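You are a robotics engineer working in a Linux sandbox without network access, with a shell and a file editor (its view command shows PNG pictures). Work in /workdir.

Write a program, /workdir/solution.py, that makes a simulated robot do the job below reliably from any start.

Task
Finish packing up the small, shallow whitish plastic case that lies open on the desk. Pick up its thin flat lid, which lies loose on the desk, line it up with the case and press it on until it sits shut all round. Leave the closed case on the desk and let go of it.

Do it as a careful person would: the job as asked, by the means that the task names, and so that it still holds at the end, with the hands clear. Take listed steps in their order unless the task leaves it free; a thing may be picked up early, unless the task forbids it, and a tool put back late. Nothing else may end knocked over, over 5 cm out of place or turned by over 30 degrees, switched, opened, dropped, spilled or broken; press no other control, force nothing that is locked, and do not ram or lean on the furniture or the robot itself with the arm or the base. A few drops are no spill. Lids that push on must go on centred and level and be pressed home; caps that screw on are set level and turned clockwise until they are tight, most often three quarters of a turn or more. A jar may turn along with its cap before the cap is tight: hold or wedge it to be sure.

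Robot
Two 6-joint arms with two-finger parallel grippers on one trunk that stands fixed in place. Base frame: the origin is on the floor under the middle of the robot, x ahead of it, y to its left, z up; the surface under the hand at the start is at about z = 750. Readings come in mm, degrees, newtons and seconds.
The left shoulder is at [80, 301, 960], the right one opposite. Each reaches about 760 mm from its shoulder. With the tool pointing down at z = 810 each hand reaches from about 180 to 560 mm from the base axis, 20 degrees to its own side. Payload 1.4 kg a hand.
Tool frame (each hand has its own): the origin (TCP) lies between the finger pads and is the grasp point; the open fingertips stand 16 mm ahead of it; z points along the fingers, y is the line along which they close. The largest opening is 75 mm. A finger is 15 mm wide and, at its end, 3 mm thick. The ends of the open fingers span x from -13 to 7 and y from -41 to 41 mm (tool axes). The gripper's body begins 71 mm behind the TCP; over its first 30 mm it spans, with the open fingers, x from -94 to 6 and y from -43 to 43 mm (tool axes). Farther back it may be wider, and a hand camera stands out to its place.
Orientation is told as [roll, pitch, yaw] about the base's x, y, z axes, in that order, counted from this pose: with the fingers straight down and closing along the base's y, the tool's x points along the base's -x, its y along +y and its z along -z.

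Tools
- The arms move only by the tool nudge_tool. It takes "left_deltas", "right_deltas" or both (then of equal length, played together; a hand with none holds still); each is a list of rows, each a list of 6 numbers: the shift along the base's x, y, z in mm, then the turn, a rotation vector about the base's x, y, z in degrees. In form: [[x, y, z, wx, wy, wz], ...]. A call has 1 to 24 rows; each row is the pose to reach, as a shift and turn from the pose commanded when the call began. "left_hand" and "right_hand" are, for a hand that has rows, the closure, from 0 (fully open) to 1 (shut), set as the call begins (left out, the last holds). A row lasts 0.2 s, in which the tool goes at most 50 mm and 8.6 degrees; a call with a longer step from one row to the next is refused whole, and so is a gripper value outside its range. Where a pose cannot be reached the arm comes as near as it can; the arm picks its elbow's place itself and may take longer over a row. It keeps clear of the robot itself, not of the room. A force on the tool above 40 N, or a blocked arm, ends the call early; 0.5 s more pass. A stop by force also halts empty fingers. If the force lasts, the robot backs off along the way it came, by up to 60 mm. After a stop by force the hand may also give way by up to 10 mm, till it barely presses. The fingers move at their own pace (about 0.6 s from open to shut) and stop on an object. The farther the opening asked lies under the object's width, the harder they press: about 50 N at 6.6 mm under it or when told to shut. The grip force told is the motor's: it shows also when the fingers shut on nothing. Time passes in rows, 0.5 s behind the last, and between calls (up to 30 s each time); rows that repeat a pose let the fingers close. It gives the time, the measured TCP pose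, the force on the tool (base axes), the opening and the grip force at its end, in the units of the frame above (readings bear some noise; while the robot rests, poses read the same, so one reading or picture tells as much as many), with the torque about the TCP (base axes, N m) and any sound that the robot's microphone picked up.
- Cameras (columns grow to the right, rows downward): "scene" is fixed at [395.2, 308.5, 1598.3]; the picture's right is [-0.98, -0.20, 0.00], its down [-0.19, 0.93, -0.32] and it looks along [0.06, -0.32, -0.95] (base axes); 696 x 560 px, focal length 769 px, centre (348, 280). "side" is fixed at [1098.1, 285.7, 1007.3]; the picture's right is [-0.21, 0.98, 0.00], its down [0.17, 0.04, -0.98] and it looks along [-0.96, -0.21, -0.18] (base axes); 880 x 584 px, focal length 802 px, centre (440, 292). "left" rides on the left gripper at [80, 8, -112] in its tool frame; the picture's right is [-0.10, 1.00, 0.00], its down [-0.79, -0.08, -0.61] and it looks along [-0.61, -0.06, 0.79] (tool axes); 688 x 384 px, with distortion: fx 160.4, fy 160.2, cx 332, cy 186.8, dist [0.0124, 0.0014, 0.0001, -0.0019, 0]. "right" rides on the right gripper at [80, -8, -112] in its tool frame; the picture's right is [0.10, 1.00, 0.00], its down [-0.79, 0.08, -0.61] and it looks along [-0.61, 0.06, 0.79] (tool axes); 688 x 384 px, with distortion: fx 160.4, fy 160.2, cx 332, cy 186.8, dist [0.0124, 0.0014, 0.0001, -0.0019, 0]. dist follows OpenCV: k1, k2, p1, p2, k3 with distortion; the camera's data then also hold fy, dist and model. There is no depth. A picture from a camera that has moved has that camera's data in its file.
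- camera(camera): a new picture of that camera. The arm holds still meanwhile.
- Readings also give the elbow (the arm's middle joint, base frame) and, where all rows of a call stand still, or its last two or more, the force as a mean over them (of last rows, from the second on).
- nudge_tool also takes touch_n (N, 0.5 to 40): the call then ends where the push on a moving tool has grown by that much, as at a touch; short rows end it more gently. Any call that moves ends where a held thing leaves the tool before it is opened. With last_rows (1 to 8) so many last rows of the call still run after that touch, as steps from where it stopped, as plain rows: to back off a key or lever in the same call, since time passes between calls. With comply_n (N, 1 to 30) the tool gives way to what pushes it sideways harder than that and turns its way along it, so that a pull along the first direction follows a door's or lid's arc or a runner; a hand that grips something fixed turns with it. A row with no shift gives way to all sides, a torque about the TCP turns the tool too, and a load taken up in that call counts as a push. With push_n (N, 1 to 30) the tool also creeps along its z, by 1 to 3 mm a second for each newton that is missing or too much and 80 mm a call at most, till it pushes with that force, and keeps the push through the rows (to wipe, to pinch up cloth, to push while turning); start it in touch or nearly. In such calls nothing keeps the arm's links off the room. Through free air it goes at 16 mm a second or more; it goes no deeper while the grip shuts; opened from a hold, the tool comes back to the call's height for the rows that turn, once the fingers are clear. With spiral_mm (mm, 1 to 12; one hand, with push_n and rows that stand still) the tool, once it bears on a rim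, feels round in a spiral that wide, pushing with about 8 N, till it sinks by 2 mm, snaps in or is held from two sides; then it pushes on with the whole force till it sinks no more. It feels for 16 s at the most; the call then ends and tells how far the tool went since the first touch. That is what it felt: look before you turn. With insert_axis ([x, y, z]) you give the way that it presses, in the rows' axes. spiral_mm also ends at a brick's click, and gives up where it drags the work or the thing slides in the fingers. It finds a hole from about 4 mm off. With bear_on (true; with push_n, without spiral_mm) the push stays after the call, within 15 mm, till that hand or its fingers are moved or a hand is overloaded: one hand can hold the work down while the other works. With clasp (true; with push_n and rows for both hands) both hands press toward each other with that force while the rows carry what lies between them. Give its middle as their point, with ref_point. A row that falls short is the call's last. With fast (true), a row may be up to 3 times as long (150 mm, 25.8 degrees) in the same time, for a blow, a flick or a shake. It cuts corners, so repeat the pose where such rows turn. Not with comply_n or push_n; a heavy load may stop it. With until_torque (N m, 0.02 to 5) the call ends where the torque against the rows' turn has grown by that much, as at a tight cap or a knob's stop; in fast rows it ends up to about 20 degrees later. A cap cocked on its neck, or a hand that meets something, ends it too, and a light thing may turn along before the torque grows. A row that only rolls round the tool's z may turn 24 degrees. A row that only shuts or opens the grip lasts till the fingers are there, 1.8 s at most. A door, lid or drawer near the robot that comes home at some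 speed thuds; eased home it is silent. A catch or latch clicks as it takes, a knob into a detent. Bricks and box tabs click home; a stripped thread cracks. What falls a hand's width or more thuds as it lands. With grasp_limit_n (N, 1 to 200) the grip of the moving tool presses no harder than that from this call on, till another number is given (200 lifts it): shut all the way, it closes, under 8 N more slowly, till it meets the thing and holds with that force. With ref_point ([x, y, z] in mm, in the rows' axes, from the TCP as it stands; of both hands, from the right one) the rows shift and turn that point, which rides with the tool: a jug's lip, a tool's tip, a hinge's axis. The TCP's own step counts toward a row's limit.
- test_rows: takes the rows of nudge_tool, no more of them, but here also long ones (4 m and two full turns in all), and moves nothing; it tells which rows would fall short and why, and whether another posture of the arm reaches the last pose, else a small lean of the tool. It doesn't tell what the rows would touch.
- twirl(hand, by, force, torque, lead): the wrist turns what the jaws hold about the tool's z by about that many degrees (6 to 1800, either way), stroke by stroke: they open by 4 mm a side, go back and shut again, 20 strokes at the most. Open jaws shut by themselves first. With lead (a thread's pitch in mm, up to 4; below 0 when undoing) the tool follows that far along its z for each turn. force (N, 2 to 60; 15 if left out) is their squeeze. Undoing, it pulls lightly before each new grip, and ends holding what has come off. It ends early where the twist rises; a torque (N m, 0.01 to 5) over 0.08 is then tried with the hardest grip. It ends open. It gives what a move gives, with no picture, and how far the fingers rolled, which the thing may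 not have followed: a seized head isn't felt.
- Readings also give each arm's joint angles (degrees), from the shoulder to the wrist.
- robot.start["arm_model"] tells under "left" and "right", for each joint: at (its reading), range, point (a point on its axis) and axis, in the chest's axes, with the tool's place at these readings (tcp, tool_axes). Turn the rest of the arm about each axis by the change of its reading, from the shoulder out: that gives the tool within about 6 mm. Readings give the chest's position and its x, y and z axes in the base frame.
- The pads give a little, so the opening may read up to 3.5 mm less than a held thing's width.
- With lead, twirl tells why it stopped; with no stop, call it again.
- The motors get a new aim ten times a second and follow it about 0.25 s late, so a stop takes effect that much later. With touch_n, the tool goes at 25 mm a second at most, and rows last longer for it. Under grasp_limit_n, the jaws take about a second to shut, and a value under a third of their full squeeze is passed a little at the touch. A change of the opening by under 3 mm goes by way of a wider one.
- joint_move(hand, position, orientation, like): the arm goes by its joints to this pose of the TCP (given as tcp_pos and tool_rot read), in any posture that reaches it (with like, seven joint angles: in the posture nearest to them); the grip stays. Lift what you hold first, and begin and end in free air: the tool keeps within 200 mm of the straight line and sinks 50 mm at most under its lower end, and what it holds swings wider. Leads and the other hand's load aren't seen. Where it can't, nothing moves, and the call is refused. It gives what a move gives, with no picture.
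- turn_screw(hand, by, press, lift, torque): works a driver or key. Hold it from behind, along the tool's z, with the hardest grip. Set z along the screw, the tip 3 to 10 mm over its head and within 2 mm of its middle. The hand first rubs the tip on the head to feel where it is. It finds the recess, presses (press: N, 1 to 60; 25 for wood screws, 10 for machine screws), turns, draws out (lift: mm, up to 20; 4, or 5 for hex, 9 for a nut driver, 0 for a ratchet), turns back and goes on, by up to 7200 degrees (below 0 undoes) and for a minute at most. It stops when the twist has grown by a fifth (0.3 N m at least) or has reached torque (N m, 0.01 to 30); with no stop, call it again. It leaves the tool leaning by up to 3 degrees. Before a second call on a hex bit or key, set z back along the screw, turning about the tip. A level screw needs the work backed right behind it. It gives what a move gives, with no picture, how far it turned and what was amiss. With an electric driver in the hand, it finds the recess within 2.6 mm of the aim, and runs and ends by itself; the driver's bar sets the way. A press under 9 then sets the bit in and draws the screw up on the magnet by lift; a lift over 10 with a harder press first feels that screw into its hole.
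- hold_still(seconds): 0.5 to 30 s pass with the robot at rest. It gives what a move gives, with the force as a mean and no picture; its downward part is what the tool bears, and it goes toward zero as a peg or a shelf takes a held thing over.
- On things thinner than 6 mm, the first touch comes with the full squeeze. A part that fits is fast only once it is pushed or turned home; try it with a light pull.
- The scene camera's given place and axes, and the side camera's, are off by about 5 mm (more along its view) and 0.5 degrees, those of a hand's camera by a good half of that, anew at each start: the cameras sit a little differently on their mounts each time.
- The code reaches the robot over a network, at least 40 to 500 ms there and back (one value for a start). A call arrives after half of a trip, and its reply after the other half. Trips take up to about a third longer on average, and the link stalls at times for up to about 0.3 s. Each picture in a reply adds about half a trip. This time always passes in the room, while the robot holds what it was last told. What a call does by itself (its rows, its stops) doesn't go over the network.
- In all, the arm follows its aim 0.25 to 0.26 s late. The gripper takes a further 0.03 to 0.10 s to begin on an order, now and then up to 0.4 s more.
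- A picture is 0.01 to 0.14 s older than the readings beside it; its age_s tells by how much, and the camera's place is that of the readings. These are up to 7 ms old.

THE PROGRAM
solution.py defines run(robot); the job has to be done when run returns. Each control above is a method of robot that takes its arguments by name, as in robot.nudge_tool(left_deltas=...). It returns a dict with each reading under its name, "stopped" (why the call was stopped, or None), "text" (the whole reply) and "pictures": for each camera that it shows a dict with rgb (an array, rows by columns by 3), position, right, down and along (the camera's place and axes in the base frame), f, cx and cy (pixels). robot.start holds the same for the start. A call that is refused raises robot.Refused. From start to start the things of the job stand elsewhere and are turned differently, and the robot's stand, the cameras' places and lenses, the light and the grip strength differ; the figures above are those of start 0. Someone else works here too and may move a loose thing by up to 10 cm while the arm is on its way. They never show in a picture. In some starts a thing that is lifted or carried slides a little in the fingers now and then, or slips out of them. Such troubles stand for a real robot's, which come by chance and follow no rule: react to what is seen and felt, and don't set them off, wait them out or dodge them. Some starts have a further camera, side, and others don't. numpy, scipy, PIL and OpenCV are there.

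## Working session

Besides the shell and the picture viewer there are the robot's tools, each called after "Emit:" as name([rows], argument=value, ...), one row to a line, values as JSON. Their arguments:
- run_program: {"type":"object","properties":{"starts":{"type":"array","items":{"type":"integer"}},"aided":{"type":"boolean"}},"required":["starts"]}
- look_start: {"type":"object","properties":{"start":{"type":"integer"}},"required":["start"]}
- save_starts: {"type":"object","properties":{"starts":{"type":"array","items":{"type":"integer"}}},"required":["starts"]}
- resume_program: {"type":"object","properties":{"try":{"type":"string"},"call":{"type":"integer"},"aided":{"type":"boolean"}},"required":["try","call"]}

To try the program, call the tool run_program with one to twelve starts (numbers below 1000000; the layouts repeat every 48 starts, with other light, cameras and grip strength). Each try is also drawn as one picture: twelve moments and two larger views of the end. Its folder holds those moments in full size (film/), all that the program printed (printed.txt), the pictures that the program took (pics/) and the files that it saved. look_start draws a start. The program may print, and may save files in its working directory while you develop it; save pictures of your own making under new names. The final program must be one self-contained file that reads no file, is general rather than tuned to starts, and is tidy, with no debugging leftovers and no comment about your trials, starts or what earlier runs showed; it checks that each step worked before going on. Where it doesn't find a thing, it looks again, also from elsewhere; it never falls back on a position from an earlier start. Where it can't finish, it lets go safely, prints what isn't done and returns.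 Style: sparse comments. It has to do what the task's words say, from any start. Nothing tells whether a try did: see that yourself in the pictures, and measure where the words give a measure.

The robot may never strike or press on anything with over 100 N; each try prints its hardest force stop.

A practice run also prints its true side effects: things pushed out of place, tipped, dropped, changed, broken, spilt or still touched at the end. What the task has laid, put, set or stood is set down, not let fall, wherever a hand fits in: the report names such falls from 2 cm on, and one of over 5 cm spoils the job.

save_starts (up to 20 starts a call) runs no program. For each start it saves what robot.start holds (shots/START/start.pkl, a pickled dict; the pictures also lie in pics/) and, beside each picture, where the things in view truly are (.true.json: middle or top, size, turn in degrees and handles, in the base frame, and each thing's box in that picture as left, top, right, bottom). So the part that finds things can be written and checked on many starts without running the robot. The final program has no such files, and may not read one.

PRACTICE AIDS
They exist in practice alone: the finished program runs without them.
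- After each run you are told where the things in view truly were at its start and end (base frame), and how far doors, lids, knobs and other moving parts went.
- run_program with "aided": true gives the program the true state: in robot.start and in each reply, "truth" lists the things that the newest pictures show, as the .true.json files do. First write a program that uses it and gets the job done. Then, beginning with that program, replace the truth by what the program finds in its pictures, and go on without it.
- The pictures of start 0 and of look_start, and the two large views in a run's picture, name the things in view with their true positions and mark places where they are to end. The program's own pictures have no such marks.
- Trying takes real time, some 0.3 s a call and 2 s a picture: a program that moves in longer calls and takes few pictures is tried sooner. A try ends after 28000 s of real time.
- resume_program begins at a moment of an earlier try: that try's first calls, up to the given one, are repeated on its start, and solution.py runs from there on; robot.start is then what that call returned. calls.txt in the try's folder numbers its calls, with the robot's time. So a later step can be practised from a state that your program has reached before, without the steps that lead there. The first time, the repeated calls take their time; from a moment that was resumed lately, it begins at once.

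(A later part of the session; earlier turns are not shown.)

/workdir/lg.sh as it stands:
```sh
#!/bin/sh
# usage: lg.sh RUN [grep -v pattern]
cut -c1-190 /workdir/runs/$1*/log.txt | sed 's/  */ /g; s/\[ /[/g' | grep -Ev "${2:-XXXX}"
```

Emit:
run_program(starts=[0,2,3,6,8,10], aided=true)

```text
start 0: the program ran to its end; ended at 215 s after 143 calls; force stops 0; side effects: none; picture: runs/021_start0/film.png
truly, at the start (base frame, mm): small plastic case middle [579.0, 220.0, 756.0], turned 57.0 degrees; plastic case lid middle [509.0, -14.0, 752.0], turned -135.0 degrees; pen middle [608.0, -184.0, 755.0], turned -65.0 degrees; stubby screwdriver middle [665.0, -113.0, 766.0], turned -25.0 degrees
truly, at the end (base frame, mm): small plastic case middle [564.0, 173.0, 756.0], turned 71.0 degrees; kitchen scale tare button middle [219.0, -537.0, 769.0], slid to -0.0 (shut 0.0, open 2.0); kitchen scale middle [318.0, -559.0, 759.0], turned -135.0 degrees; cereal bowl middle [566.0, -509.0, 784.0], turned -135.0 degrees; drive dock middle [516.0, -658.0, 776.0], turned -135.0 degrees; plastic case lid middle [564.0, 173.0, 763.0], turned -109.0 degrees
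truly, parts that move: dock copy button slides from 0 (shut) to 2 (open) mm: -0 at the start, -0 to -0 on the way, -0 at the end; dock power button slides from 0 (shut) to 2 (open) mm: -0 at the start, -0 to -0 on the way, -0 at the end; system key slides from 0 (shut) to 4 (open) mm: -0 at the start, -0 to -0 on the way, -0 at the end; left alt key slides from 0 (shut) to 4 (open) mm: -0 at the start, -0 to -0 on the way, -0 at the end; left shift key slides from 0 (shut) to 4 (open) mm: -0 at the start, -0 to -0 on the way, -0 at the end; space key slides from 0 (shut) to 4 (open) mm: -0 at the start, -0 to -0 on the way, -0 at the end; x key slides from 0 (shut) to 4 (open) mm: -0 at the start, -0 to -0 on the way, -0 at the end; c key slides from 0 (shut) to 4 (open) mm: -0 at the start, -0 to -0 on the way, -0 at the end
Setback: the case is not where it was.
The case is shut.

start 2: the program ran to its end; ended at 351 s after 162 calls; force stops 0; side effects: none; picture: runs/021_start2/film.png
truly, at the start (base frame, mm): small plastic case middle [659.0, 148.0, 756.0], turned 75.0 degrees; plastic case lid middle [474.0, -49.0, 752.0], turned -135.0 degrees; pen middle [573.0, -219.0, 755.0], turned -65.0 degrees; stubby screwdriver middle [629.0, -148.0, 766.0], turned -25.0 degrees
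truly, at the end (base frame, mm): small plastic case middle [554.0, 125.0, 756.0], turned 71.0 degrees; kitchen scale middle [283.0, -594.0, 759.0], turned -135.0 degrees; kitchen scale tare button middle [183.0, -572.0, 769.0], slid to -0.0 (shut 0.0, open 2.0); cereal bowl middle [530.0, -544.0, 784.0], turned -135.0 degrees; drive dock middle [481.0, -693.0, 776.0], turned -135.0 degrees; computer mouse middle [651.0, -396.0, 769.0], turned -129.0 degrees; pen middle [573.0, -219.0, 755.0], turned -65.0 degrees
truly, parts that move: dock power button slides from 0 (shut) to 2 (open) mm: -0 at the start, -0 to -0 on the way, -0 at the end; left control key slides from 0 (shut) to 4 (open) mm: -0 at the start, -0 to -0 on the way, -0 at the end; system key slides from 0 (shut) to 4 (open) mm: -0 at the start, -0 to -0 on the way, -0 at the end; left alt key slides from 0 (shut) to 4 (open) mm: -0 at the start, -0 to -0 on the way, -0 at the end; left shift key slides from 0 (shut) to 4 (open) mm: -0 at the start, -0 to -0 on the way, -0 at the end; z key slides from 0 (shut) to 4 (open) mm: -0 at the start, -0 to -0 on the way, -0 at the end; x key slides from 0 (shut) to 4 (open) mm: -0 at the start, -0 to -0 on the way, -0 at the end; space key slides from 0 (shut) to 4 (open) mm: -0 at the start, -0 to -0 on the way, -0 at the end
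Setback: the case is not where it was.
Setback: the lid does not show clearly in the fingers.
Setback: the lid does not show clearly in the fingers.
Setback: the lid does not show clearly in the fingers.
Setback: the lid does not show clearly in the fingers.
Setback: the lid does not show clearly in the fingers.
Setback: the lid does not show clearly in the fingers.
Not done: the lid is not pressed onto the case.

start 3: the program ran to its end; ended at 127 s after 76 calls; force stops 0; side effects: none; picture: runs/021_start3/film.png
truly, at the start (base frame, mm): small plastic case middle [610.0, 42.0, 756.0], turned -137.0 degrees; plastic case lid middle [474.0, -49.0, 752.0], turned -135.0 degrees; pen middle [573.0, -219.0, 755.0], turned -65.0 degrees; stubby screwdriver middle [629.0, -148.0, 766.0], turned -25.0 degrees
truly, at the end (base frame, mm): small plastic case middle [475.0, -142.0, 756.0], turned -140.0 degrees; kitchen scale middle [283.0, -594.0, 759.0], turned -135.0 degrees; kitchen scale tare button middle [183.0, -572.0, 769.0], slid to -0.0 (shut 0.0, open 2.0); cereal bowl middle [530.0, -544.0, 784.0], turned -135.0 degrees; drive dock middle [481.0, -693.0, 776.0], turned -135.0 degrees; plastic case lid middle [475.0, -142.0, 763.0], turned -141.0 degrees; computer mouse middle [651.0, -396.0, 769.0], turned -129.0 degrees; pen middle [573.0, -219.0, 755.0], turned -65.0 degrees
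truly, parts that move: kitchen scale tare button slides from 0 (shut) to 2 (open) mm: -0 at the start, -0 to -0 on the way, -0 at the end; dock power button slides from 0 (shut) to 2 (open) mm: -0 at the start, -0 to -0 on the way, -0 at the end; dock copy button slides from 0 (shut) to 2 (open) mm: -0 at the start, -0 to -0 on the way, -0 at the end; left alt key slides from 0 (shut) to 4 (open) mm: -0 at the start, -0 to -0 on the way, -0 at the end; system key slides from 0 (shut) to 4 (open) mm: -0 at the start, -0 to -0 on the way, -0 at the end; space key slides from 0 (shut) to 4 (open) mm: -0 at the start, -0 to -0 on the way, -0 at the end; left control key slides from 0 (shut) to 4 (open) mm: -0 at the start, -0 to -0 on the way, -0 at the end; x key slides from 0 (shut) to 4 (open) mm: -0 at the start, -0 to -0 on the way, -0 at the end
The case is shut.

start 6: the program ran to its end; ended at 111 s after 65 calls; force stops 0; side effects: card box was pushed out of place; picture: runs/021_start6/film.png
truly, at the start (base frame, mm): small plastic case middle [589.0, 171.0, 756.0], turned 151.0 degrees; plastic case lid middle [474.0, -49.0, 752.0], turned -135.0 degrees; pen middle [573.0, -219.0, 755.0], turned -65.0 degrees; stubby screwdriver middle [629.0, -148.0, 766.0], turned -25.0 degrees
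truly, at the end (base frame, mm): small plastic case middle [592.0, 225.0, 756.0], turned 130.0 degrees; kitchen scale tare button middle [183.0, -572.0, 769.0], slid to -0.0 (shut 0.0, open 2.0); kitchen scale middle [283.0, -594.0, 759.0], turned -135.0 degrees; cereal bowl middle [530.0, -544.0, 784.0], turned -135.0 degrees; dock power button middle [489.0, -645.0, 802.0], slid to -0.0 (shut 0.0, open 2.0); drive dock middle [481.0, -693.0, 776.0], turned -135.0 degrees; computer mouse middle [651.0, -396.0, 769.0], turned -129.0 degrees; pen middle [573.0, -219.0, 755.0], turned -65.0 degrees; plastic case lid middle [592.0, 225.0, 763.0], turned -52.0 degrees
truly, parts that move: dock power button slides from 0 (shut) to 2 (open) mm: -0 at the start, -0 to -0 on the way, -0 at the end; dock copy button slides from 0 (shut) to 2 (open) mm: -0 at the start, -0 to -0 on the way, -0 at the end; left control key slides from 0 (shut) to 4 (open) mm: -0 at the start, -0 to -0 on the way, -0 at the end; system key slides from 0 (shut) to 4 (open) mm: -0 at the start, -0 to -0 on the way, -0 at the end; left alt key slides from 0 (shut) to 4 (open) mm: -0 at the start, -0 to -0 on the way, -0 at the end; space key slides from 0 (shut) to 4 (open) mm: -0 at the start, -0 to -0 on the way, -0 at the end; left shift key slides from 0 (shut) to 4 (open) mm: -0 at the start, -0 to -0 on the way, -0 at the end; z key slides from 0 (shut) to 4 (open) mm: -0 at the start, -0 to -0 on the way, -0 at the end
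Setback: the case is not where it was.
Setback: nudge_tool was refused: row 17 steps farther than a row can; nothing moved.
The case is shut.

start 8: the program ran to its end; ended at 81 s after 45 calls; force stops 0; side effects: none; picture: runs/021_start8/film.png
truly, at the start (base frame, mm): small plastic case middle [602.0, 115.0, 756.0], turned 89.0 degrees; plastic case lid middle [474.0, 21.0, 752.0], turned -135.0 degrees; pen middle [573.0, -148.0, 755.0], turned -65.0 degrees; stubby screwdriver middle [629.0, -78.0, 766.0], turned -25.0 degrees; right control key middle [709.0, -205.0, 775.0], slid to -0.0 (shut 0.0, open 4.0); menu key middle [723.0, -187.0, 775.0], slid to -0.0 (shut 0.0, open 4.0); computer mouse middle [651.0, -325.0, 769.0], turned -129.0 degrees; function key middle [738.0, -168.0, 775.0], slid to -0.0 (shut 0.0, open 4.0)
truly, at the end (base frame, mm): small plastic case middle [526.0, 92.0, 756.0], turned 90.0 degrees; kitchen scale middle [283.0, -523.0, 759.0], turned -135.0 degrees; kitchen scale tare button middle [183.0, -501.0, 769.0], slid to -0.0 (shut 0.0, open 2.0); dock copy button middle [433.0, -631.0, 802.0], slid to -0.0 (shut 0.0, open 2.0); dock power button middle [489.0, -574.0, 802.0], slid to -0.0 (shut 0.0, open 2.0); cereal bowl middle [530.0, -474.0, 784.0], turned -135.0 degrees; drive dock middle [481.0, -622.0, 776.0], turned -135.0 degrees; computer mouse middle [651.0, -325.0, 769.0], turned -129.0 degrees
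truly, parts that move: right control key slides from 0 (shut) to 4 (open) mm: -0 at the start, -0 to -0 on the way, -0 at the end; menu key slides from 0 (shut) to 4 (open) mm: -0 at the start, -0 to -0 on the way, -0 at the end; function key slides from 0 (shut) to 4 (open) mm: -0 at the start, -0 to -0 on the way, -0 at the end; dock power button slides from 0 (shut) to 2 (open) mm: -0 at the start, -0 to -0 on the way, -0 at the end; left alt key slides from 0 (shut) to 4 (open) mm: -0 at the start, -0 to -0 on the way, -0 at the end; system key slides from 0 (shut) to 4 (open) mm: -0 at the start, -0 to -0 on the way, -0 at the end; space key slides from 0 (shut) to 4 (open) mm: -0 at the start, -0 to -0 on the way, -0 at the end; left control key slides from 0 (shut) to 4 (open) mm: -0 at the start, -0 to -0 on the way, -0 at the end
Setback: the case is not where it was.
The case is shut.

start 10: the program ran to its end; ended at 285 s after 193 calls; force stops 0; side effects: none; picture: runs/021_start10/film.png
truly, at the start (base frame, mm): small plastic case middle [635.0, -23.0, 756.0], turned 144.0 degrees; plastic case lid middle [544.0, -49.0, 752.0], turned -135.0 degrees; pen middle [644.0, -219.0, 755.0], turned -65.0 degrees
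truly, at the end (base frame, mm): small plastic case middle [506.0, -213.0, 756.0], turned 170.0 degrees; kitchen scale tare button middle [254.0, -572.0, 769.0], slid to -0.0 (shut 0.0, open 2.0); kitchen scale middle [354.0, -594.0, 759.0], turned -135.0 degrees; dock copy button middle [504.0, -701.0, 802.0], slid to -0.0 (shut 0.0, open 2.0); dock power button middle [560.0, -645.0, 802.0], slid to -0.0 (shut 0.0, open 2.0); cereal bowl middle [601.0, -544.0, 784.0], turned -135.0 degrees; plastic case lid middle [506.0, -213.0, 763.0], turned 170.0 degrees; drive dock middle [552.0, -693.0, 776.0], turned -135.0 degrees
truly, parts that move: kitchen scale tare button slides from 0 (shut) to 2 (open) mm: -0 at the start, -0 to -0 on the way, -0 at the end; dock copy button slides from 0 (shut) to 2 (open) mm: -0 at the start, -0 to -0 on the way, -0 at the end; dock power button slides from 0 (shut) to 2 (open) mm: -0 at the start, -0 to -0 on the way, -0 at the end; right alt key slides from 0 (shut) to 4 (open) mm: -0 at the start, -0 to -0 on the way, -0 at the end; function key slides from 0 (shut) to 4 (open) mm: -0 at the start, -0 to -0 on the way, -0 at the end; space key slides from 0 (shut) to 4 (open) mm: -0 at the start, -0 to -0 on the way, -0 at the end; menu key slides from 0 (shut) to 4 (open) mm: -0 at the start, -0 to -0 on the way, -0 at the end; right control key slides from 0 (shut) to 4 (open) mm: -0 at the start, -0 to -0 on the way, -0 at the end
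Setback: the lid did not snap in.
The case is shut.
```

```bash
cd /workdir && for s in 0 3 6 8; do echo "== $s"; ./lg.sh 021_start$s '\[pic|^ [lr] t| off |held q|case q|sight'; done
```

```text
== 0
survey {'lid': array([519.7, -8.7, 755. , 45. ]), 'case': array([589.8, 226.9, 762. , 55. ])}
 cost case 39.9
relocate case left [3. 18. -0.] [580. 160. 762.] 74.92166711045006
SETBACK the case is not where it was
survey {'lid': array([519.7, -8.7, 755. , 45. ]), 'case': array([646.1, 159.2, 762. , 32. ])}
 cost case 53.2
relocate case left [3. 42. -3.] [580. 160. 762.] 74.92166711045006
 down [2.6 0.2 -7.9 -0.5 -0.7 -0. ] tilt 42.0
survey {'lid': array([519.7, -8.7, 755. , 45. ]), 'case': array([589.4, 169. , 762. , 73. ])}
direct left [3. 22. -0.]
 down [-0.6 0.8 0.2 -0. 0.3 0.1] tilt 22.0
 REL hover [2.5 25.5 20.9] [2.1 4.4 -1.9] TRUE [1. 25.5 22.5] yaw -1.0 tilt 6 case [579.0, 163.0, 756.0]
 REL hover [3.8 10.4 14.3] [3.4 4.6 1. ] TRUE [1.7 10.9 17.5] yaw 1.0 tilt 6 case [579.0, 163.0, 756.0]
 REL hover [2.8 3.6 10.7] [3. 4.4 2.5] TRUE [1.4 4.8 13.5] yaw 1.0 tilt 6 case [579.0, 163.0, 756.0]
 REL land [1.6 2.3 4.7] [3. 4.5 -0.2] TRUE [-0.1 3.2 7.5] yaw -2.0 tilt 6 case [579.0, 163.0, 756.0]
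 REL slid [-7.2 2.5 4.5] [2.9 5.4 -0.3] TRUE [-2.3 2.8 7.5] yaw -2.0 tilt 7 case [573.0, 165.0, 756.0]
 REL slid [-9.2 -3.1 4.8] [3.4 6.2 -1.1] TRUE [-1.4 2.5 7.5] yaw -1.0 tilt 8 case [571.0, 170.0, 756.0]
 REL level [-9.5 -2.8 2.5] [0.4 0.4 -0.4] TRUE [-0.1 3.2 5.5] yaw 0.0 tilt 2 case [571.0, 171.0, 757.0]
SNAP False -1 1.0 (3, np.float64(22.0), np.float64(-0.0))
 REL hover [8. 26.8 23.2] [2.6 5.8 2.3] TRUE [8.4 27.8 25.5] yaw 1.0 tilt 7 case [571.0, 171.0, 756.0]
 REL hover [5.2 9. 14.1] [3.2 4.7 -0.4] TRUE [5.4 9.8 16.5] yaw -1.0 tilt 6 case [571.0, 171.0, 756.0]
 REL hover [1.5 3.2 14.3] [3.5 4.2 -1.4] TRUE [1.5 4.8 16.5] yaw -1.0 tilt 6 case [571.0, 171.0, 756.0]
 REL land [3.5 1.1 4.6] [3.1 4.6 -0.1] TRUE [3.8 2. 7.5] yaw 0.0 tilt 6 case [571.0, 171.0, 756.0]
 REL slid [-1.2 1.1 3.8] [2.9 6.4 -0.1] TRUE [4. 2.9 6.5] yaw 0.0 tilt 7 case [576.0, 169.0, 756.0]
 REL slid [-2.1 -3.6 4.1] [3.5 6.7 0.1] TRUE [3.5 1. 6.5] yaw 0.0 tilt 8 case [576.0, 166.0, 757.0]
 REL level [-2.9 -4. 3.3] [0.5 0.5 0.5] TRUE [3.8 2. 4.5] yaw 0.0 tilt 1 case [576.0, 165.0, 757.0]
SNAP False 1 -1.0 (3, np.float64(22.0), np.float64(-0.0))
 REL hover [8.6 26.5 22.1] [2.9 4.6 -0.3] TRUE [9.7 26.9 23.5] yaw -1.0 tilt 8 case [576.0, 165.0, 756.0]
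 REL hover [3.8 9.7 15.3] [2.7 6.6 -0.2] TRUE [6.3 10.3 17.5] yaw -1.0 tilt 8 case [576.0, 165.0, 756.0]
 REL hover [5. 5.5 7.4] [3.4 3.7 0.5] TRUE [6.8 5.2 8.5] yaw 0.0 tilt 7 case [576.0, 165.0, 756.0]
 REL land [0.5 3.3 8. ] [3. 4.1 0.2] TRUE [2.3 2.8 10.5] yaw -1.0 tilt 7 case [576.0, 165.0, 756.0]
 REL slid [-5.5 3.6 4.9] [2.8 5.5 0.2] TRUE [2.3 2.8 7.5] yaw 0.0 tilt 8 case [582.0, 164.0, 756.0]
 REL slid [-7.5 -2.7 5.1] [3.1 6.1 -0.4] TRUE [3.8 1.2 6.5] yaw 0.0 tilt 9 case [586.0, 166.0, 757.0]
 REL level [-8.1 -2.4 3.7] [0.4 0.6 0.2] TRUE [2.9 0.9 5.5] yaw 0.0 tilt 3 case [586.0, 166.0, 756.0]
SNAP False 1 1.0 (3, np.float64(22.0), np.float64(-0.0))
 REL hover [2. 26.7 23.1] [2.8 4.1 0.1] TRUE [0.9 26.6 25.5] yaw 0.0 tilt 5 case [586.0, 166.0, 756.0]
 REL hover [2.7 10.5 14.5] [3.1 4.3 -0.7] TRUE [0.9 10.7 17.5] yaw 0.0 tilt 5 case [586.0, 166.0, 756.0]
 REL hover [2.9 4. 13. ] [2.7 4.2 -0.2] TRUE [1.4 5.7 15.5] yaw 1.0 tilt 5 case [586.0, 166.0, 756.0]
 REL land [2.1 2.2 5.4] [2.8 4.2 -0. ] TRUE [1. 3.5 8.5] yaw 1.0 tilt 5 case [586.0, 166.0, 756.0]
 REL slid [-7.6 3.1 4.3] [2.8 4.8 0.3] TRUE [-0.9 2.9 7.5] yaw 2.0 tilt 6 case [579.0, 168.0, 756.0]
 REL slid [-9.7 -3.8 4.6] [3.1 5. 0.7] TRUE [-0.6 1.9 6.5] yaw 1.0 tilt 6 case [575.0, 165.0, 757.0]
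 REL level [-11.4 -4.3 1.7] [0.3 0.3 0.5] TRUE [-0.9 2.9 4.5] yaw 1.0 tilt 1 case [574.0, 163.0, 757.0]
SNAP False -1 -1.0 (3, np.float64(22.0), np.float64(-0.0))
 REL hover [3.3 25.3 22.6] [2.4 3.3 -1.7] TRUE [1.5 25.4 24.5] yaw 0.0 tilt 5 case [574.0, 164.0, 756.0]
 REL hover [0.2 9.5 14.8] [3.7 3.9 1.2] TRUE [-0.2 10.4 16.5] yaw 1.0 tilt 6 case [574.0, 164.0, 756.0]
 REL hover [0.9 4.1 12.5] [2.7 4.4 0.6] TRUE [0.5 5.1 14.5] yaw 0.0 tilt 6 case [574.0, 164.0, 756.0]
 REL land [2.2 1.3 5.7] [3.1 4.5 0.1] TRUE [1.5 1.6 7.5] yaw 0.0 tilt 6 case [574.0, 164.0, 756.0]
 REL slid [-9.8 1.3 5. ] [2.8 4.9 -0.2] TRUE [-1. 0.3 5.5] yaw 0.0 tilt 6 case [565.0, 165.0, 757.0]
 REL slid [-12. -5.1 4.7] [3.4 5. -0.6] TRUE [0. -0. 6.5] yaw 0.0 tilt 7 case [564.0, 171.0, 757.0]
 REL level [-13.1 -5.6 2.5] [0.3 0.4 -0.5] TRUE [0. -0. 5.5] yaw 0.0 tilt 2 case [564.0, 173.0, 756.0]
 !! ['heard: snap']
SNAP True -1 1.0 (3, np.float64(22.0), np.float64(-0.0))
survey {'lid': array([576.8, 178. , 755. , 70. ])}
== 3
survey {'lid': array([480.8, -56.1, 755. , 45. ]), 'case': array([616.6, 36.1, 762. , 42. ])}
 cost case 40.2
relocate case left [3. 36. -0.] [480. -160. 762.] 38.439042255758736
 down [-0.3 0.2 -13.3 0.3 0.2 0.3] tilt 36.0
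survey {'lid': array([480.8, -56.1, 755. , 45. ]), 'case': array([488.7, -157.3, 762. , 37. ])}
direct right [0. 6. -0.]
 down [0.3 -1.3 -8.3 0.1 0.2 -0. ] tilt 6.0
 REL hover [4.3 25.2 23.8] [2.6 4. 0.2] TRUE [3.8 24.8 25.5] yaw 0.0 tilt 3 case [482.0, -152.0, 756.0]
 REL hover [3.4 9.1 16.5] [1.9 4.3 -1.4] TRUE [3.1 10.3 18.5] yaw 0.0 tilt 4 case [482.0, -152.0, 756.0]
 REL hover [5.2 2.7 13.7] [3. 5.6 0.4] TRUE [4.7 2.7 15.5] yaw 1.0 tilt 5 case [482.0, -152.0, 756.0]
 REL land [0.3 2.4 5. ] [3.1 4.1 0.1] TRUE [0.3 3.6 6.5] yaw 1.0 tilt 4 case [482.0, -152.0, 756.0]
 REL slid [-8. 3.4 4.4] [2.9 4.9 0.2] TRUE [-2.5 3.3 5.5] yaw 0.0 tilt 4 case [476.0, -155.0, 757.0]
 REL slid [-9.4 0.8 4.1] [4.1 5.3 0.4] TRUE [-1.7 2.6 6.5] yaw 0.0 tilt 5 case [476.0, -157.0, 756.0]
 REL level [-8.6 1. 3.4] [0.7 0.9 0. ] TRUE [-0.9 2. 5.5] yaw 1.0 tilt 1 case [476.0, -158.0, 756.0]
SNAP False -1 -1.0 (0, np.float64(6.0), np.float64(-0.0))
 REL hover [7.1 26.8 23.3] [-1.6 5.3 0.3] TRUE [7.5 27.2 25.5] yaw 0.0 tilt 6 case [476.0, -158.0, 756.0]
 REL hover [5.3 10.1 15.5] [1.6 4.6 -0. ] TRUE [6. 9.3 16.5] yaw -1.0 tilt 6 case [476.0, -158.0, 756.0]
 REL hover [3.8 3.2 10.5] [3.2 4.8 0.1] TRUE [3.9 3.3 11.5] yaw -1.0 tilt 7 case [476.0, -158.0, 756.0]
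 REL land [2.2 2. 5.9] [3.2 4.4 -0.2] TRUE [1.9 2.4 7.5] yaw 0.0 tilt 6 case [476.0, -158.0, 756.0]
 REL slid [-5.1 1.5 6.2] [2.8 5.6 -0.1] TRUE [0.5 2.2 7.5] yaw 0.0 tilt 7 case [480.0, -154.0, 756.0]
 REL slid [-8.2 -6.6 6.2] [2.9 5.7 -0.3] TRUE [0.5 2.2 7.5] yaw 0.0 tilt 7 case [478.0, -147.0, 756.0]
 REL level [-8.6 -6.3 3.7] [0.6 0.5 0.2] TRUE [0. -0. 5.5] yaw -1.0 tilt 2 case [479.0, -147.0, 756.0]
 !! ['heard: snap']
SNAP True 1 1.0 (0, np.float64(6.0), np.float64(-0.0))
survey {'lid': array([485.8, -149.4, 755. , 40. ])}
== 6
survey {'lid': array([470.9, -50.4, 755. , 45. ]), 'case': array([586.3, 167.7, 762. , 147. ])}
 cost case 38.1
relocate case left [2. 21. -0.] [400. 20. 762.] -176.75801933571006
SETBACK the case is not where it was
survey {'lid': array([470.9, -50.4, 755. , 45. ]), 'case': array([603.2, 219.4, 762. , 130. ])}
direct left [3. 26. -0.]
 down [-0.4 -0.4 -4.2 0.1 0.2 -0.1] tilt 26.0
SETBACK nudge_tool was refused: row 17 steps farther than a row can; nothing moved
survey {'lid': array([469.5, -50.4, 755. , 45. ]), 'case': array([603.2, 219.4, 762. , 130. ])}
direct left [3. 26. -0.]
 down [-0.4 0.2 -4.3 0.1 0.1 -0.1] tilt 26.0
 REL hover [1.2 24.5 21.7] [2.6 3.8 0.5] TRUE [3.4 23.8 20.5] yaw 0.0 tilt 4 case [606.0, 222.0, 756.0]
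 REL hover [3.4 8. 13.3] [2.5 4.3 -0.6] TRUE [5.3 7.9 12.5] yaw 0.0 tilt 5 case [606.0, 222.0, 756.0]
 REL hover [1.9 2. 8.7] [2.9 4.2 -0.2] TRUE [3.2 2.4 8.5] yaw 0.0 tilt 5 case [606.0, 222.0, 756.0]
 REL land [3.3 2. 7.1] [3.1 4.8 0.1] TRUE [3.8 1.7 6.5] yaw 0.0 tilt 5 case [607.0, 222.0, 756.0]
 REL slid [-6.4 -0.2 5.7] [2.8 5.2 0.3] TRUE [3. 1. 5.5] yaw 1.0 tilt 5 case [600.0, 222.0, 756.0]
 REL slid [-9.8 -9.5 5.8] [3.1 5.5 0.3] TRUE [2.8 -0.4 6.5] yaw 0.0 tilt 5 case [593.0, 223.0, 756.0]
 REL level [-11.1 -10.6 4. ] [0.1 0.7 -0.3] TRUE [0. 0. 5.5] yaw -4.0 tilt 1 case [593.0, 225.0, 756.0]
 !! ['heard: snap']
 !! ['heard: pop']
SNAP True -1 1.0 (3, np.float64(26.0), np.float64(-0.0))
 !! ['heard: snap']
survey {'lid': array([592.7, 221. , 755. , 130. ])}
== 8
survey {'lid': array([485. , 23.1, 755. , 45. ]), 'case': array([615., 116., 762., 90.])}
 cost case 33.9
relocate case left [3. 30. -0.] [500. 120. 762.] 67.74578703311235
SETBACK the case is not where it was
survey {'lid': array([485. , 23.1, 755. , 45. ]), 'case': array([550., 87., 762., 90.])}
direct left [3. 18. -0.]
 down [0.7 1.4 -6.3 0.2 0.4 0.1] tilt 18.0
 REL hover [4.4 24.6 19.1] [4. 4.2 -0.3] TRUE [2. 26. 21.5] yaw 0.0 tilt 5 case [538.0, 86.0, 756.0]
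 REL hover [1.6 11.1 14. ] [2.7 4.3 -1.7] TRUE [-0.3 12. 17.5] yaw 0.0 tilt 4 case [538.0, 86.0, 756.0]
 REL hover [2.9 2.3 9.9] [2.5 3.2 -0.8] TRUE [0.9 3. 13.5] yaw 2.0 tilt 4 case [538.0, 86.0, 756.0]
 REL land [1.8 0.2 3.5] [2.8 4.3 -0.3] TRUE [1. 0. 6.5] yaw 2.0 tilt 5 case [537.0, 85.0, 756.0]
 REL slid [-7.6 -0.3 2.5] [2.8 4.8 -0.4] TRUE [0. 0. 5.5] yaw 2.0 tilt 5 case [530.0, 88.0, 757.0]
 REL slid [-9.4 -6.1 2.5] [3.4 5.2 -0.7] TRUE [-0. 1. 6.5] yaw 1.0 tilt 6 case [527.0, 91.0, 756.0]
 REL level [-11.5 -5.8 -1. ] [0.4 0.3 -0.3] TRUE [0. 0. 5.5] yaw 2.0 tilt 1 case [526.0, 92.0, 756.0]
 !! ['heard: snap']
SNAP True -1 1.0 (3, np.float64(18.0), np.float64(-0.0))
survey {'lid': array([542., 93., 755., 90.])}
```

```bash
cd /workdir && ./lg.sh 021_start6 | head -60; cat runs/021_start6/printed.txt | head -30; ls runs/021_start6
```

```text
 l t2.0 [271.8 451. 939.1] lag [-1. 1.7 -1. -0.1 0.5 -0.1] Fz 0.5 op 75.0
 r t5.3 [274.4 -449.1 939.2] lag [1.5 -0.2 -0.7 -0.3 0.6 -0.1] Fz 1.4 op 75.0
 [pic 0 scene t5.3]
survey {'lid': array([470.9, -50.4, 755. , 45. ]), 'case': array([586.3, 167.7, 762. , 147. ])}
 cost case 38.1
relocate case left [2. 21. -0.] [400. 20. 762.] -176.75801933571006
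 l t13.4 [566.4 173.1 869.2] lag [0.9 0.2 4.2 0.3 -0.1 0.4] Fz -1.0 op 56.1
 l t14.6 [585.6 167.8 827.3] lag [-0.8 0.1 5.3 0.2 0.1 0.3] Fz 0.0 op 56.1
 [pic 1 left t14.6]
 sight case rough 0.74 q 0.94 [592.4 165.4 761.9] [0.2 1. 151.2]
 off [7.2 -1.7 -65.3 -0.8 0.2 3.8] level 2
 l t16.8 [592.4 166.8 792.7] lag [1.6 -1.6 7.2 -0.2 -0.5 -0.3] Fz 0.6 op 56.1
 [pic 2 left t16.8]
 sight case rough 0.31 q 0.45 [594.1 186.5 763.3] [8.5 -5.4 132.1]
 sight case rough 1.0 q 1.0 [610.2 219.1 762.3] [0.3 -0.3 127.6]
SETBACK the case is not where it was
 l t20.1 [560.7 174.7 859.6] lag [3.4 -1. -5.4 0.1 0.2 -0. ] Fz 0.1 op 56.1
 l t23.7 [278.7 449.5 939.3] lag [5.9 0.2 -0.7 -0. -0.3 -0.4] Fz 1.1 op 56.1
 [pic 3 scene t23.7]
survey {'lid': array([470.9, -50.4, 755. , 45. ]), 'case': array([603.2, 219.4, 762. , 130. ])}
direct left [3. 26. -0.]
 l t31.2 [448.5 -35. 870.3] lag [-3.4 -0.8 5.3 0.2 0.3 0.1] Fz -0.9 op 75.1
 l t32.6 [467.2 -50.8 818.8] lag [-3.7 -0.4 3.8 0.2 0.4 0.2] Fz -0.4 op 75.1
 [pic 4 left t32.6]
 sight lid rough 1.0 q 1.0 [477.2 -54.3 756.9] [-2. -0.8 45.5]
 off [8.3 -1.9 -62.2 -1.7 -1.9 0.3] level 2
 l t34.8 [474.9 -53.9 787.3] lag [1.2 -3.4 8.6 -0.2 -0.6 0.3] Fz 1.4 op 75.1
 [pic 5 left t34.8]
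 sight lid rough 1.0 q 1.0 [475.9 -53.2 755.2] [-0.5 -0.2 45.3]
 off [0.8 1. -32.2 -0.6 -0.4 -0.2] level 1
 l t36.8 [475. -54. 768.] lag [1.5 -3.3 7.3 -0.3 -0.4 0.2] Fz 0.5 op 75.1
 [pic 6 left t36.8]
 sight lid rough 1.0 q 0.98 [476. -53.8 755.2] [-0.1 0. 45.3]
 off [1. 0.2 -12.8 -0.1 -0.3 0.1] level 0
 l t39.4 [475.6 -54.2 750.8] lag [0.9 -4.4 15.1 -0.7 -0.1 -0.2] Fz 4.8 op 75.1
 down [-0.4 -0.4 -4.2 0.1 0.2 -0.1] tilt 26.0
 l t41.2 [477.3 -55.4 750.8] lag [2.6 -5.6 15.1 -1.1 -0.6 -0.2] Fz 3.4 op 58.6
 l t42.9 [477.1 -54.5 772.5] lag [-3.8 1.1 -10.7 0.5 1.2 -0.2] Fz -2.3 op 58.6
SETBACK nudge_tool was refused: row 17 steps farther than a row can; nothing moved
 l t44.3 [476. -53.4 776. ] lag [-4.1 2. -12.4 0.4 1. -0.1] Fz -1.3 op 58.6
 l t45.3 [475.1 -54.2 775.4] lag [-1.9 1.1 -6. 0.4 0.9 -0.3] Fz -1.1 op 58.6
 l t46.6 [476.7 -54.4 763.3] lag [1.8 -4.3 9.6 -0.9 -0.7 -0.2] Fz 2.0 op 58.6
 l t48.2 [476.2 -54.2 750.8] lag [2.6 -3.1 15. -0.6 -0.7 -0.1] Fz 4.3 op 58.6
 l t50.1 [476.5 -55. 751.7] lag [2.9 -3.9 15.9 -0.5 -0.8 -0.2] Fz 0.1 op 74.8
 l t52.1 [475.7 -53.7 788. ] lag [-3.4 2.2 -12.1 0.8 0.9 -0.2] Fz -2.1 op 74.8
 l t53.8 [448.2 -29.3 860.1] lag [1.8 -0.6 -4.9 0. 0.1 -0. ] Fz 0.0 op 74.8
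 l t58.2 [275.8 449.1 938.2] lag [3. -0.3 -1.8 0.1 -0.4 -0.3] Fz 0.7 op 74.8
 [pic 7 scene t58.2]
survey {'lid': array([469.5, -50.4, 755. , 45. ]), 'case': array([603.2, 219.4, 762. , 130. ])}
direct left [3. 26. -0.]
 l t65.5 [448.7 -33.2 868.2] lag [-1.7 0.9 3.2 0. 0.1 0.1] Fz 0.6 op 74.8
 l t66.9 [466.3 -48.3 818.3] lag [-3.2 2.1 3.3 0.1 0.2 0.1] Fz 0.8 op 74.8
 [pic 8 left t66.9]
 sight lid rough 1.0 q 1.0 [473.8 -52.8 754.2] [0.3 -0.1 45.6]
 off [7.5 -4.8 -64.1 0.2 -0.2 0.5] level 2
 l t69.0 [473. -51.9 786. ] lag [-2. 1.7 3.4 0.2 0.1 -0.3] Fz 0.2 op 74.8
 [pic 9 left t69.0]
 sight lid rough 1.0 q 0.98 [474.7 -53.9 755.6] [-0.2 0. 45.6]
 off [1.7 -1.9 -30.4 -0.5 -0.1 -0. ] level 1
 l t70.7 [473.4 -52.5 767.1] lag [1.2 -0.7 6.3 -0.2 -0.6 -0.2] Fz 1.5 op 74.8
Setback: the case is not where it was.
Setback: nudge_tool was refused: row 17 steps farther than a row can; nothing moved.
The case is shut.
calls.txt
film
film.png
log.txt
mov.pkl
pics
pics.pkl
printed.txt
solution.py
```

View /workdir/runs/021_start6/film.png

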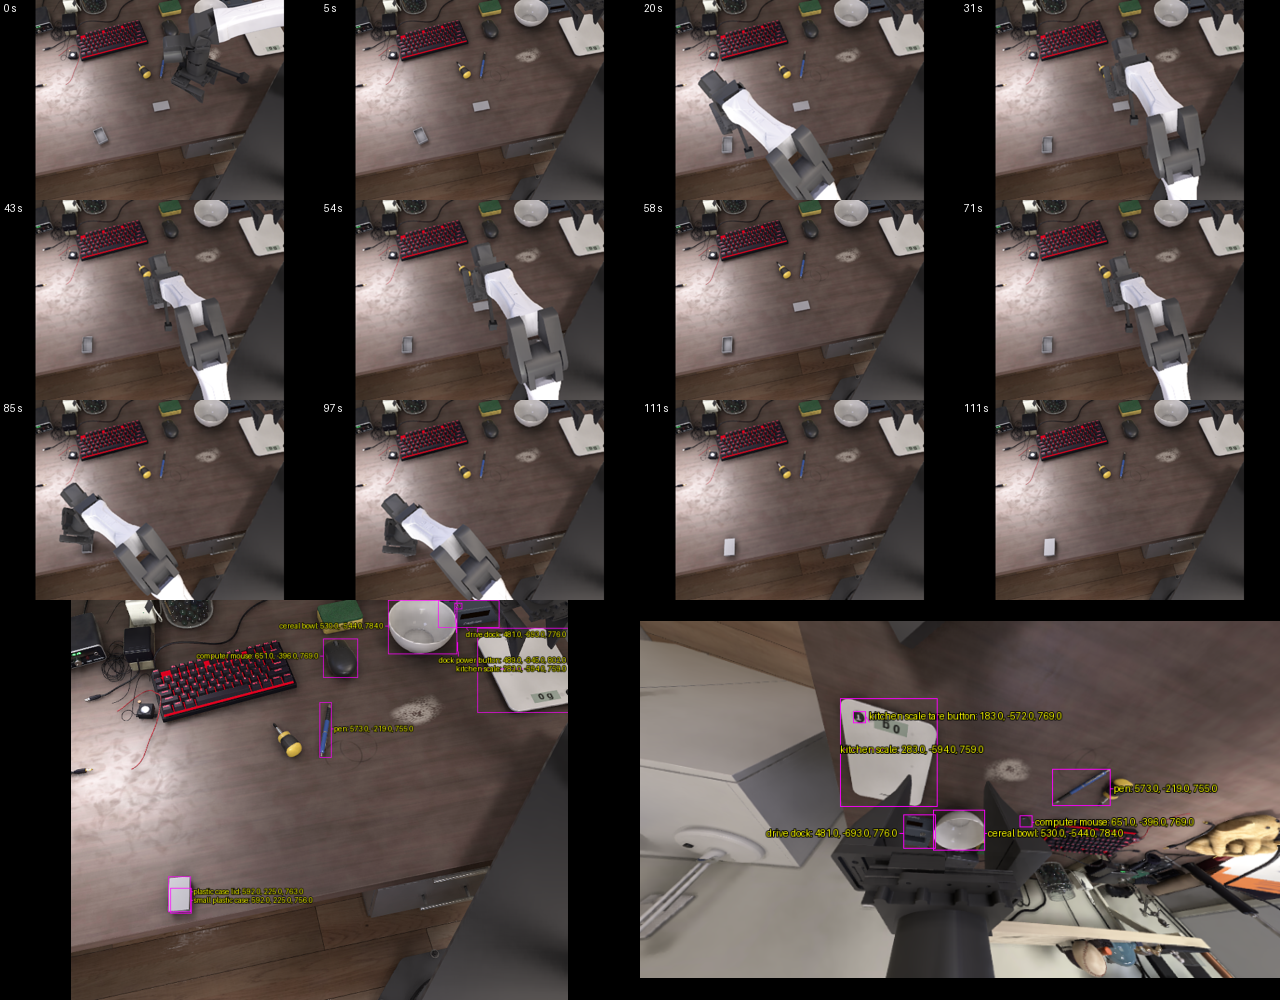

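```bash
cd /workdir && grep -rl "pushed" runs --include=*.txt | head; ./lg.sh 021_start8 | head -24; ./lg.sh 021_start0 | head -24;  ./lg.sh 021_start6 | tail -32
```

```text
 l t2.2 [273.7 449.1 939.1] lag [0.9 -0.2 -0.9 -0.2 0.7 0.3] Fz 1.6 op 74.9
 r t5.5 [272.7 -449.8 940.7] lag [-0.2 -0.8 0.7 0.1 0.4 -0.1] Fz -0.1 op 75.0
 [pic 0 scene t5.5]
survey {'lid': array([485. , 23.1, 755. , 45. ]), 'case': array([615., 116., 762., 90.])}
 cost case 33.9
relocate case left [3. 30. -0.] [500. 120. 762.] 67.74578703311235
 l t13.9 [593.4 123.5 866.6] lag [-1.2 0.7 1.6 -0.2 -0.2 -0.5] Fz -1.9 op 74.9
 l t15.2 [613.1 117.1 824.2] lag [-1.9 1.1 2.2 0. 0.2 -0.4] Fz -0.4 op 74.9
 [pic 1 left t15.2]
 sight case rough 0.92 q 1.0 [608.9 108.6 769.9] [-2.1 -2.4 89.8]
 off [-7. -8.7 -54. 0.2 -3.1 0.3] level 2
 l t17.5 [605.9 110.5 790.9] lag [-1.8 3.2 -9. 0.2 1.2 -0.2] Fz -1.7 op 74.9
 [pic 2 left t17.5]
 sight case rough 0.15 q 0.14 [604.6 108.1 761.2] [2.2 -0.6 83.5]
 sight case rough 0.97 q 1.0 [541.4 76.7 763.4] [0.2 -0.7 90.4]
SETBACK the case is not where it was
 l t21.1 [569.9 124.2 859. ] lag [0. 1.2 -6. 0. 0.1 0. ] Fz -0.5 op 74.9
 l t25.0 [275.3 448.6 939.1] lag [2.5 -0.7 -0.9 0.4 0.1 -0.1] Fz 2.4 op 74.9
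 [pic 3 scene t25.0]
survey {'lid': array([485. , 23.1, 755. , 45. ]), 'case': array([550., 87., 762., 90.])}
direct left [3. 18. -0.]
 l t32.9 [463. 38.5 866.7] lag [-1.1 1.7 1.8 0.3 0.1 0.4] Fz -1.2 op 74.9
 l t34.4 [483.9 25. 817. ] lag [-1.1 1.8 2. 0.3 0.1 0.4] Fz 0.4 op 74.9
 [pic 4 left t34.4]
 l t2.1 [273. 451.6 939.5] lag [0. 2.4 -0.5 0.3 0.3 -0.4] Fz 1.2 op 74.7
 r t5.2 [276. -449.5 942.1] lag [3. -0.5 2.1 -0.8 0.2 -0.1] Fz 1.1 op 75.0
 [pic 0 scene t5.2]
survey {'lid': array([519.7, -8.7, 755. , 45. ]), 'case': array([589.8, 226.9, 762. , 55. ])}
 cost case 39.9
relocate case left [3. 18. -0.] [580. 160. 762.] 74.92166711045006
 l t12.8 [564.1 231.1 866.8] lag [-4.5 1.3 1.8 0.4 0.3 0.4] Fz -0.7 op 74.7
 l t14.1 [586.5 227.8 826.2] lag [-3.3 1. 4.2 0.2 0.1 0.2] Fz -0.4 op 74.7
 [pic 1 left t14.1]
 sight case rough 0.9 q 1.0 [581.5 219.7 756.5] [-0.3 1. 58.5]
 off [-4.1 -7.3 -69.9 -0.9 0.6 3.3] level 2
 l t16.9 [580.5 221.4 793.3] lag [0.8 0.9 7.4 -0.1 -0.6 -0.1] Fz 1.0 op 74.7
 [pic 2 left t16.9]
 sight case rough 0.21 q 0.42 [583.3 199.3 779.9] [-0.5 -4.5 38.8]
SETBACK the case is not where it was
 l t20.0 [546. 226.8 857.6] lag [0.9 -0.1 -7.4 0. 0.6 0. ] Fz 0.1 op 74.7
 l t23.1 [276. 449.2 941.3] lag [3.1 -0. 1.3 -0. -0.3 -0.3] Fz 0.0 op 74.7
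 [pic 3 scene t23.1]
survey {'lid': array([519.7, -8.7, 755. , 45. ]), 'case': array([646.1, 159.2, 762. , 32. ])}
 cost case 53.2
relocate case left [3. 42. -3.] [580. 160. 762.] 74.92166711045006
 l t31.5 [629.4 165. 871.1] lag [-3.9 0.6 6.1 0.5 0.2 0.6] Fz -1.4 op 74.7
 l t32.7 [643. 163. 849.9] lag [-1.5 1.2 7.9 0.3 -0.1 0.5] Fz 0.5 op 74.7
 [pic 4 left t32.7]
 case q 0.94 [-0.1 -1. 0.4 -0.1 -0.1 0.8]
 REL hover [3.4 8. 13.3] [2.5 4.3 -0.6] TRUE [5.3 7.9 12.5] yaw 0.0 tilt 5 case [606.0, 222.0, 756.0]
 l t88.4 [614.7 226. 767. ] lag [-3.5 0.2 -8.9 0.4 1.2 -0.4] Fz -2.2 op 58.8
 [pic 14 left t88.4]
 held q 0.99 0.99 [-0.2 0.3 0.1 0. -0.1 -0. ]
 case q 0.0 [0. 0. 0. -0. -0. -0.]
 REL hover [1.9 2. 8.7] [2.9 4.2 -0.2] TRUE [3.2 2.4 8.5] yaw 0.0 tilt 5 case [606.0, 222.0, 756.0]
 l t90.1 [615.8 226.9 765.4] lag [-0.8 -1.9 -2.8 0.1 0.5 -0.4] Fz -0.4 op 58.8
 [pic 15 left t90.1]
 REL land [3.3 2. 7.1] [3.1 4.8 0.1] TRUE [3.8 1.7 6.5] yaw 0.0 tilt 5 case [607.0, 222.0, 756.0]
 l t92.4 [606.7 222.7 764. ] lag [12.7 3.5 8.8 0.4 -2.4 0.2] Fz 1.0 op 58.8
 [pic 16 left t92.4]
 REL slid [-6.4 -0.2 5.7] [2.8 5.2 0.3] TRUE [3. 1. 5.5] yaw 1.0 tilt 5 case [600.0, 222.0, 756.0]
 l t94.6 [598.5 228. 764.1] lag [13.5 -1.8 10.5 0.1 -3. 0.5] Fz 2.2 op 58.8
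 [pic 17 left t94.6]
 REL slid [-9.8 -9.5 5.8] [3.1 5.5 0.3] TRUE [2.8 -0.4 6.5] yaw 0.0 tilt 5 case [593.0, 223.0, 756.0]
 l t96.9 [596.4 228. 762.3] lag [16.7 -1.9 20.6 0.3 -4.2 0.1] Fz 3.8 op 58.8
 [pic 18 left t96.9]
 REL level [-11.1 -10.6 4. ] [0.1 0.7 -0.3] TRUE [0. 0. 5.5] yaw -4.0 tilt 1 case [593.0, 225.0, 756.0]
 l t98.9 [593.9 226.2 759.3] lag [61.5 -5.6 62.4 -0.4 -13. 0.4] Fz 14.2 op 58.8
 !! ['heard: snap']
 l t100.7 [590. 227.6 753. ] lag [104.7 -7.6 90.6 -0.3 -21.6 0.6] Fz 21.8 op 58.8
 !! ['heard: pop']
 l t102.5 [595.8 227.8 760. ] lag [7.4 -0.6 7.3 -0. -2. 0.2] Fz 1.9 op 58.8
SNAP True -1 1.0 (3, np.float64(26.0), np.float64(-0.0))
 !! ['heard: snap']
 l t103.9 [595. 228.1 759.7] lag [6.5 -0.3 7. 0.1 -1.8 0.2] Fz 1.2 op 75.1
 l t106.0 [593. 228.1 795.7] lag [-4.1 0.9 -12.2 0.4 1.1 0.1] Fz -2.8 op 75.1
 l t107.4 [560.2 233.5 858.8] lag [1.5 0.8 -6.2 0. 0.1 -0.2] Fz 0.0 op 75.1
 l t110.6 [275.9 452.6 938.3] lag [3.1 3.3 -1.7 0.6 0.2 0.1] Fz -1.5 op 75.1
 [pic 19 scene t110.6]
survey {'lid': array([592.7, 221. , 755. , 130. ])}
```

```bash
cd /workdir && ls shots/0 shots/0/pics; cat > t6.py <<'E'
import json,glob,numpy as np
for s in range(38):
    t={}
    for f in glob.glob(f'shots/{s}/pics/*.true.json')+glob.glob(f'shots/{s}/*.true.json'):
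        d=json.load(open(f))
        d=d if isinstance(d,list) else d.get('things',d)
        for x in d: t[x['name']]=x
    l,c=t.get('plastic case lid'),t.get('small plastic case')
    if l and c: print(s,l['centre'],c['centre'],c['yaw'],round(np.hypot(*(np.array(l['centre'])-c['centre'])[:2])))
    else: print(s,'-',l and l['centre'],c and c['centre'])
E
python3 t6.py
```

```text
shots/0:
pics
start.pkl

shots/0/pics:
000_left.json
000_left.png
000_left.true.json
000_right.json
000_right.png
000_right.true.json
000_scene.json
000_scene.png
000_scene.true.json
000_side.json
000_side.png
000_side.true.json
0 [509.0, -14.0, 752.0] [579.0, 220.0, 756.0] 57.0 244
1 [438.0, -85.0, 752.0] [684.0, 20.0, 756.0] -49.0 267
2 [474.0, -49.0, 752.0] [659.0, 148.0, 756.0] 75.0 270
3 [474.0, -49.0, 752.0] [610.0, 42.0, 756.0] -137.0 164
4 [438.0, -85.0, 752.0] [644.0, 98.0, 756.0] 109.0 276
5 [474.0, -49.0, 752.0] [588.0, 18.0, 756.0] 133.0 132
6 [474.0, -49.0, 752.0] [589.0, 171.0, 756.0] 151.0 248
7 [474.0, -49.0, 752.0] [718.0, 52.0, 756.0] 66.0 264
8 [474.0, 21.0, 752.0] [602.0, 115.0, 756.0] 89.0 159
9 [509.0, -14.0, 752.0] [678.0, 217.0, 756.0] -71.0 286
10 [544.0, -49.0, 752.0] [635.0, -23.0, 756.0] 144.0 95
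11 [474.0, -49.0, 752.0] [547.0, -62.0, 756.0] 45.0 74
12 [438.0, -14.0, 752.0] [605.0, -10.0, 756.0] 153.0 167
13 [509.0, -85.0, 752.0] [663.0, -60.0, 756.0] 10.0 156
14 [509.0, -14.0, 752.0] [549.0, 185.0, 756.0] -164.0 203
15 [509.0, -14.0, 752.0] [635.0, 30.0, 756.0] -41.0 133
16 [474.0, -49.0, 752.0] [660.0, 33.0, 756.0] 162.0 203
17 [509.0, -14.0, 752.0] [619.0, 57.0, 756.0] -105.0 131
18 [474.0, -49.0, 752.0] [660.0, 59.0, 756.0] 20.0 215
19 [438.0, -85.0, 752.0] [593.0, 156.0, 756.0] 60.0 287
20 [474.0, -120.0, 752.0] [680.0, -76.0, 756.0] -135.0 211
21 [474.0, 21.0, 752.0] [605.0, 269.0, 756.0] 8.0 280
22 [438.0, -14.0, 752.0] [468.0, 218.0, 756.0] -126.0 234
23 [438.0, -85.0, 752.0] [558.0, 113.0, 756.0] 61.0 232
24 [509.0, -14.0, 752.0] [682.0, 137.0, 756.0] 98.0 230
25 [474.0, -49.0, 752.0] [513.0, 47.0, 756.0] 156.0 104
26 [509.0, -14.0, 752.0] [735.0, 99.0, 756.0] 98.0 253
27 [474.0, 21.0, 752.0] [533.0, 259.0, 756.0] 109.0 245
28 [509.0, -85.0, 752.0] [547.0, 91.0, 756.0] 152.0 180
29 [509.0, -14.0, 752.0] [735.0, 58.0, 756.0] -106.0 237
30 [509.0, -85.0, 752.0] [696.0, 83.0, 756.0] 26.0 251
31 [544.0, -49.0, 752.0] [747.0, 171.0, 756.0] 10.0 299
32 [474.0, -49.0, 752.0] [629.0, -3.0, 756.0] 78.0 162
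33 [474.0, -49.0, 752.0] [560.0, 133.0, 756.0] -69.0 201
34 [509.0, -14.0, 752.0] [714.0, 37.0, 756.0] -141.0 211
35 [474.0, 21.0, 752.0] [602.0, 134.0, 756.0] 147.0 171
36 [509.0, -85.0, 752.0] [519.0, 107.0, 756.0] -165.0 192
37 [438.0, -85.0, 752.0] [532.0, -14.0, 756.0] 168.0 118
```

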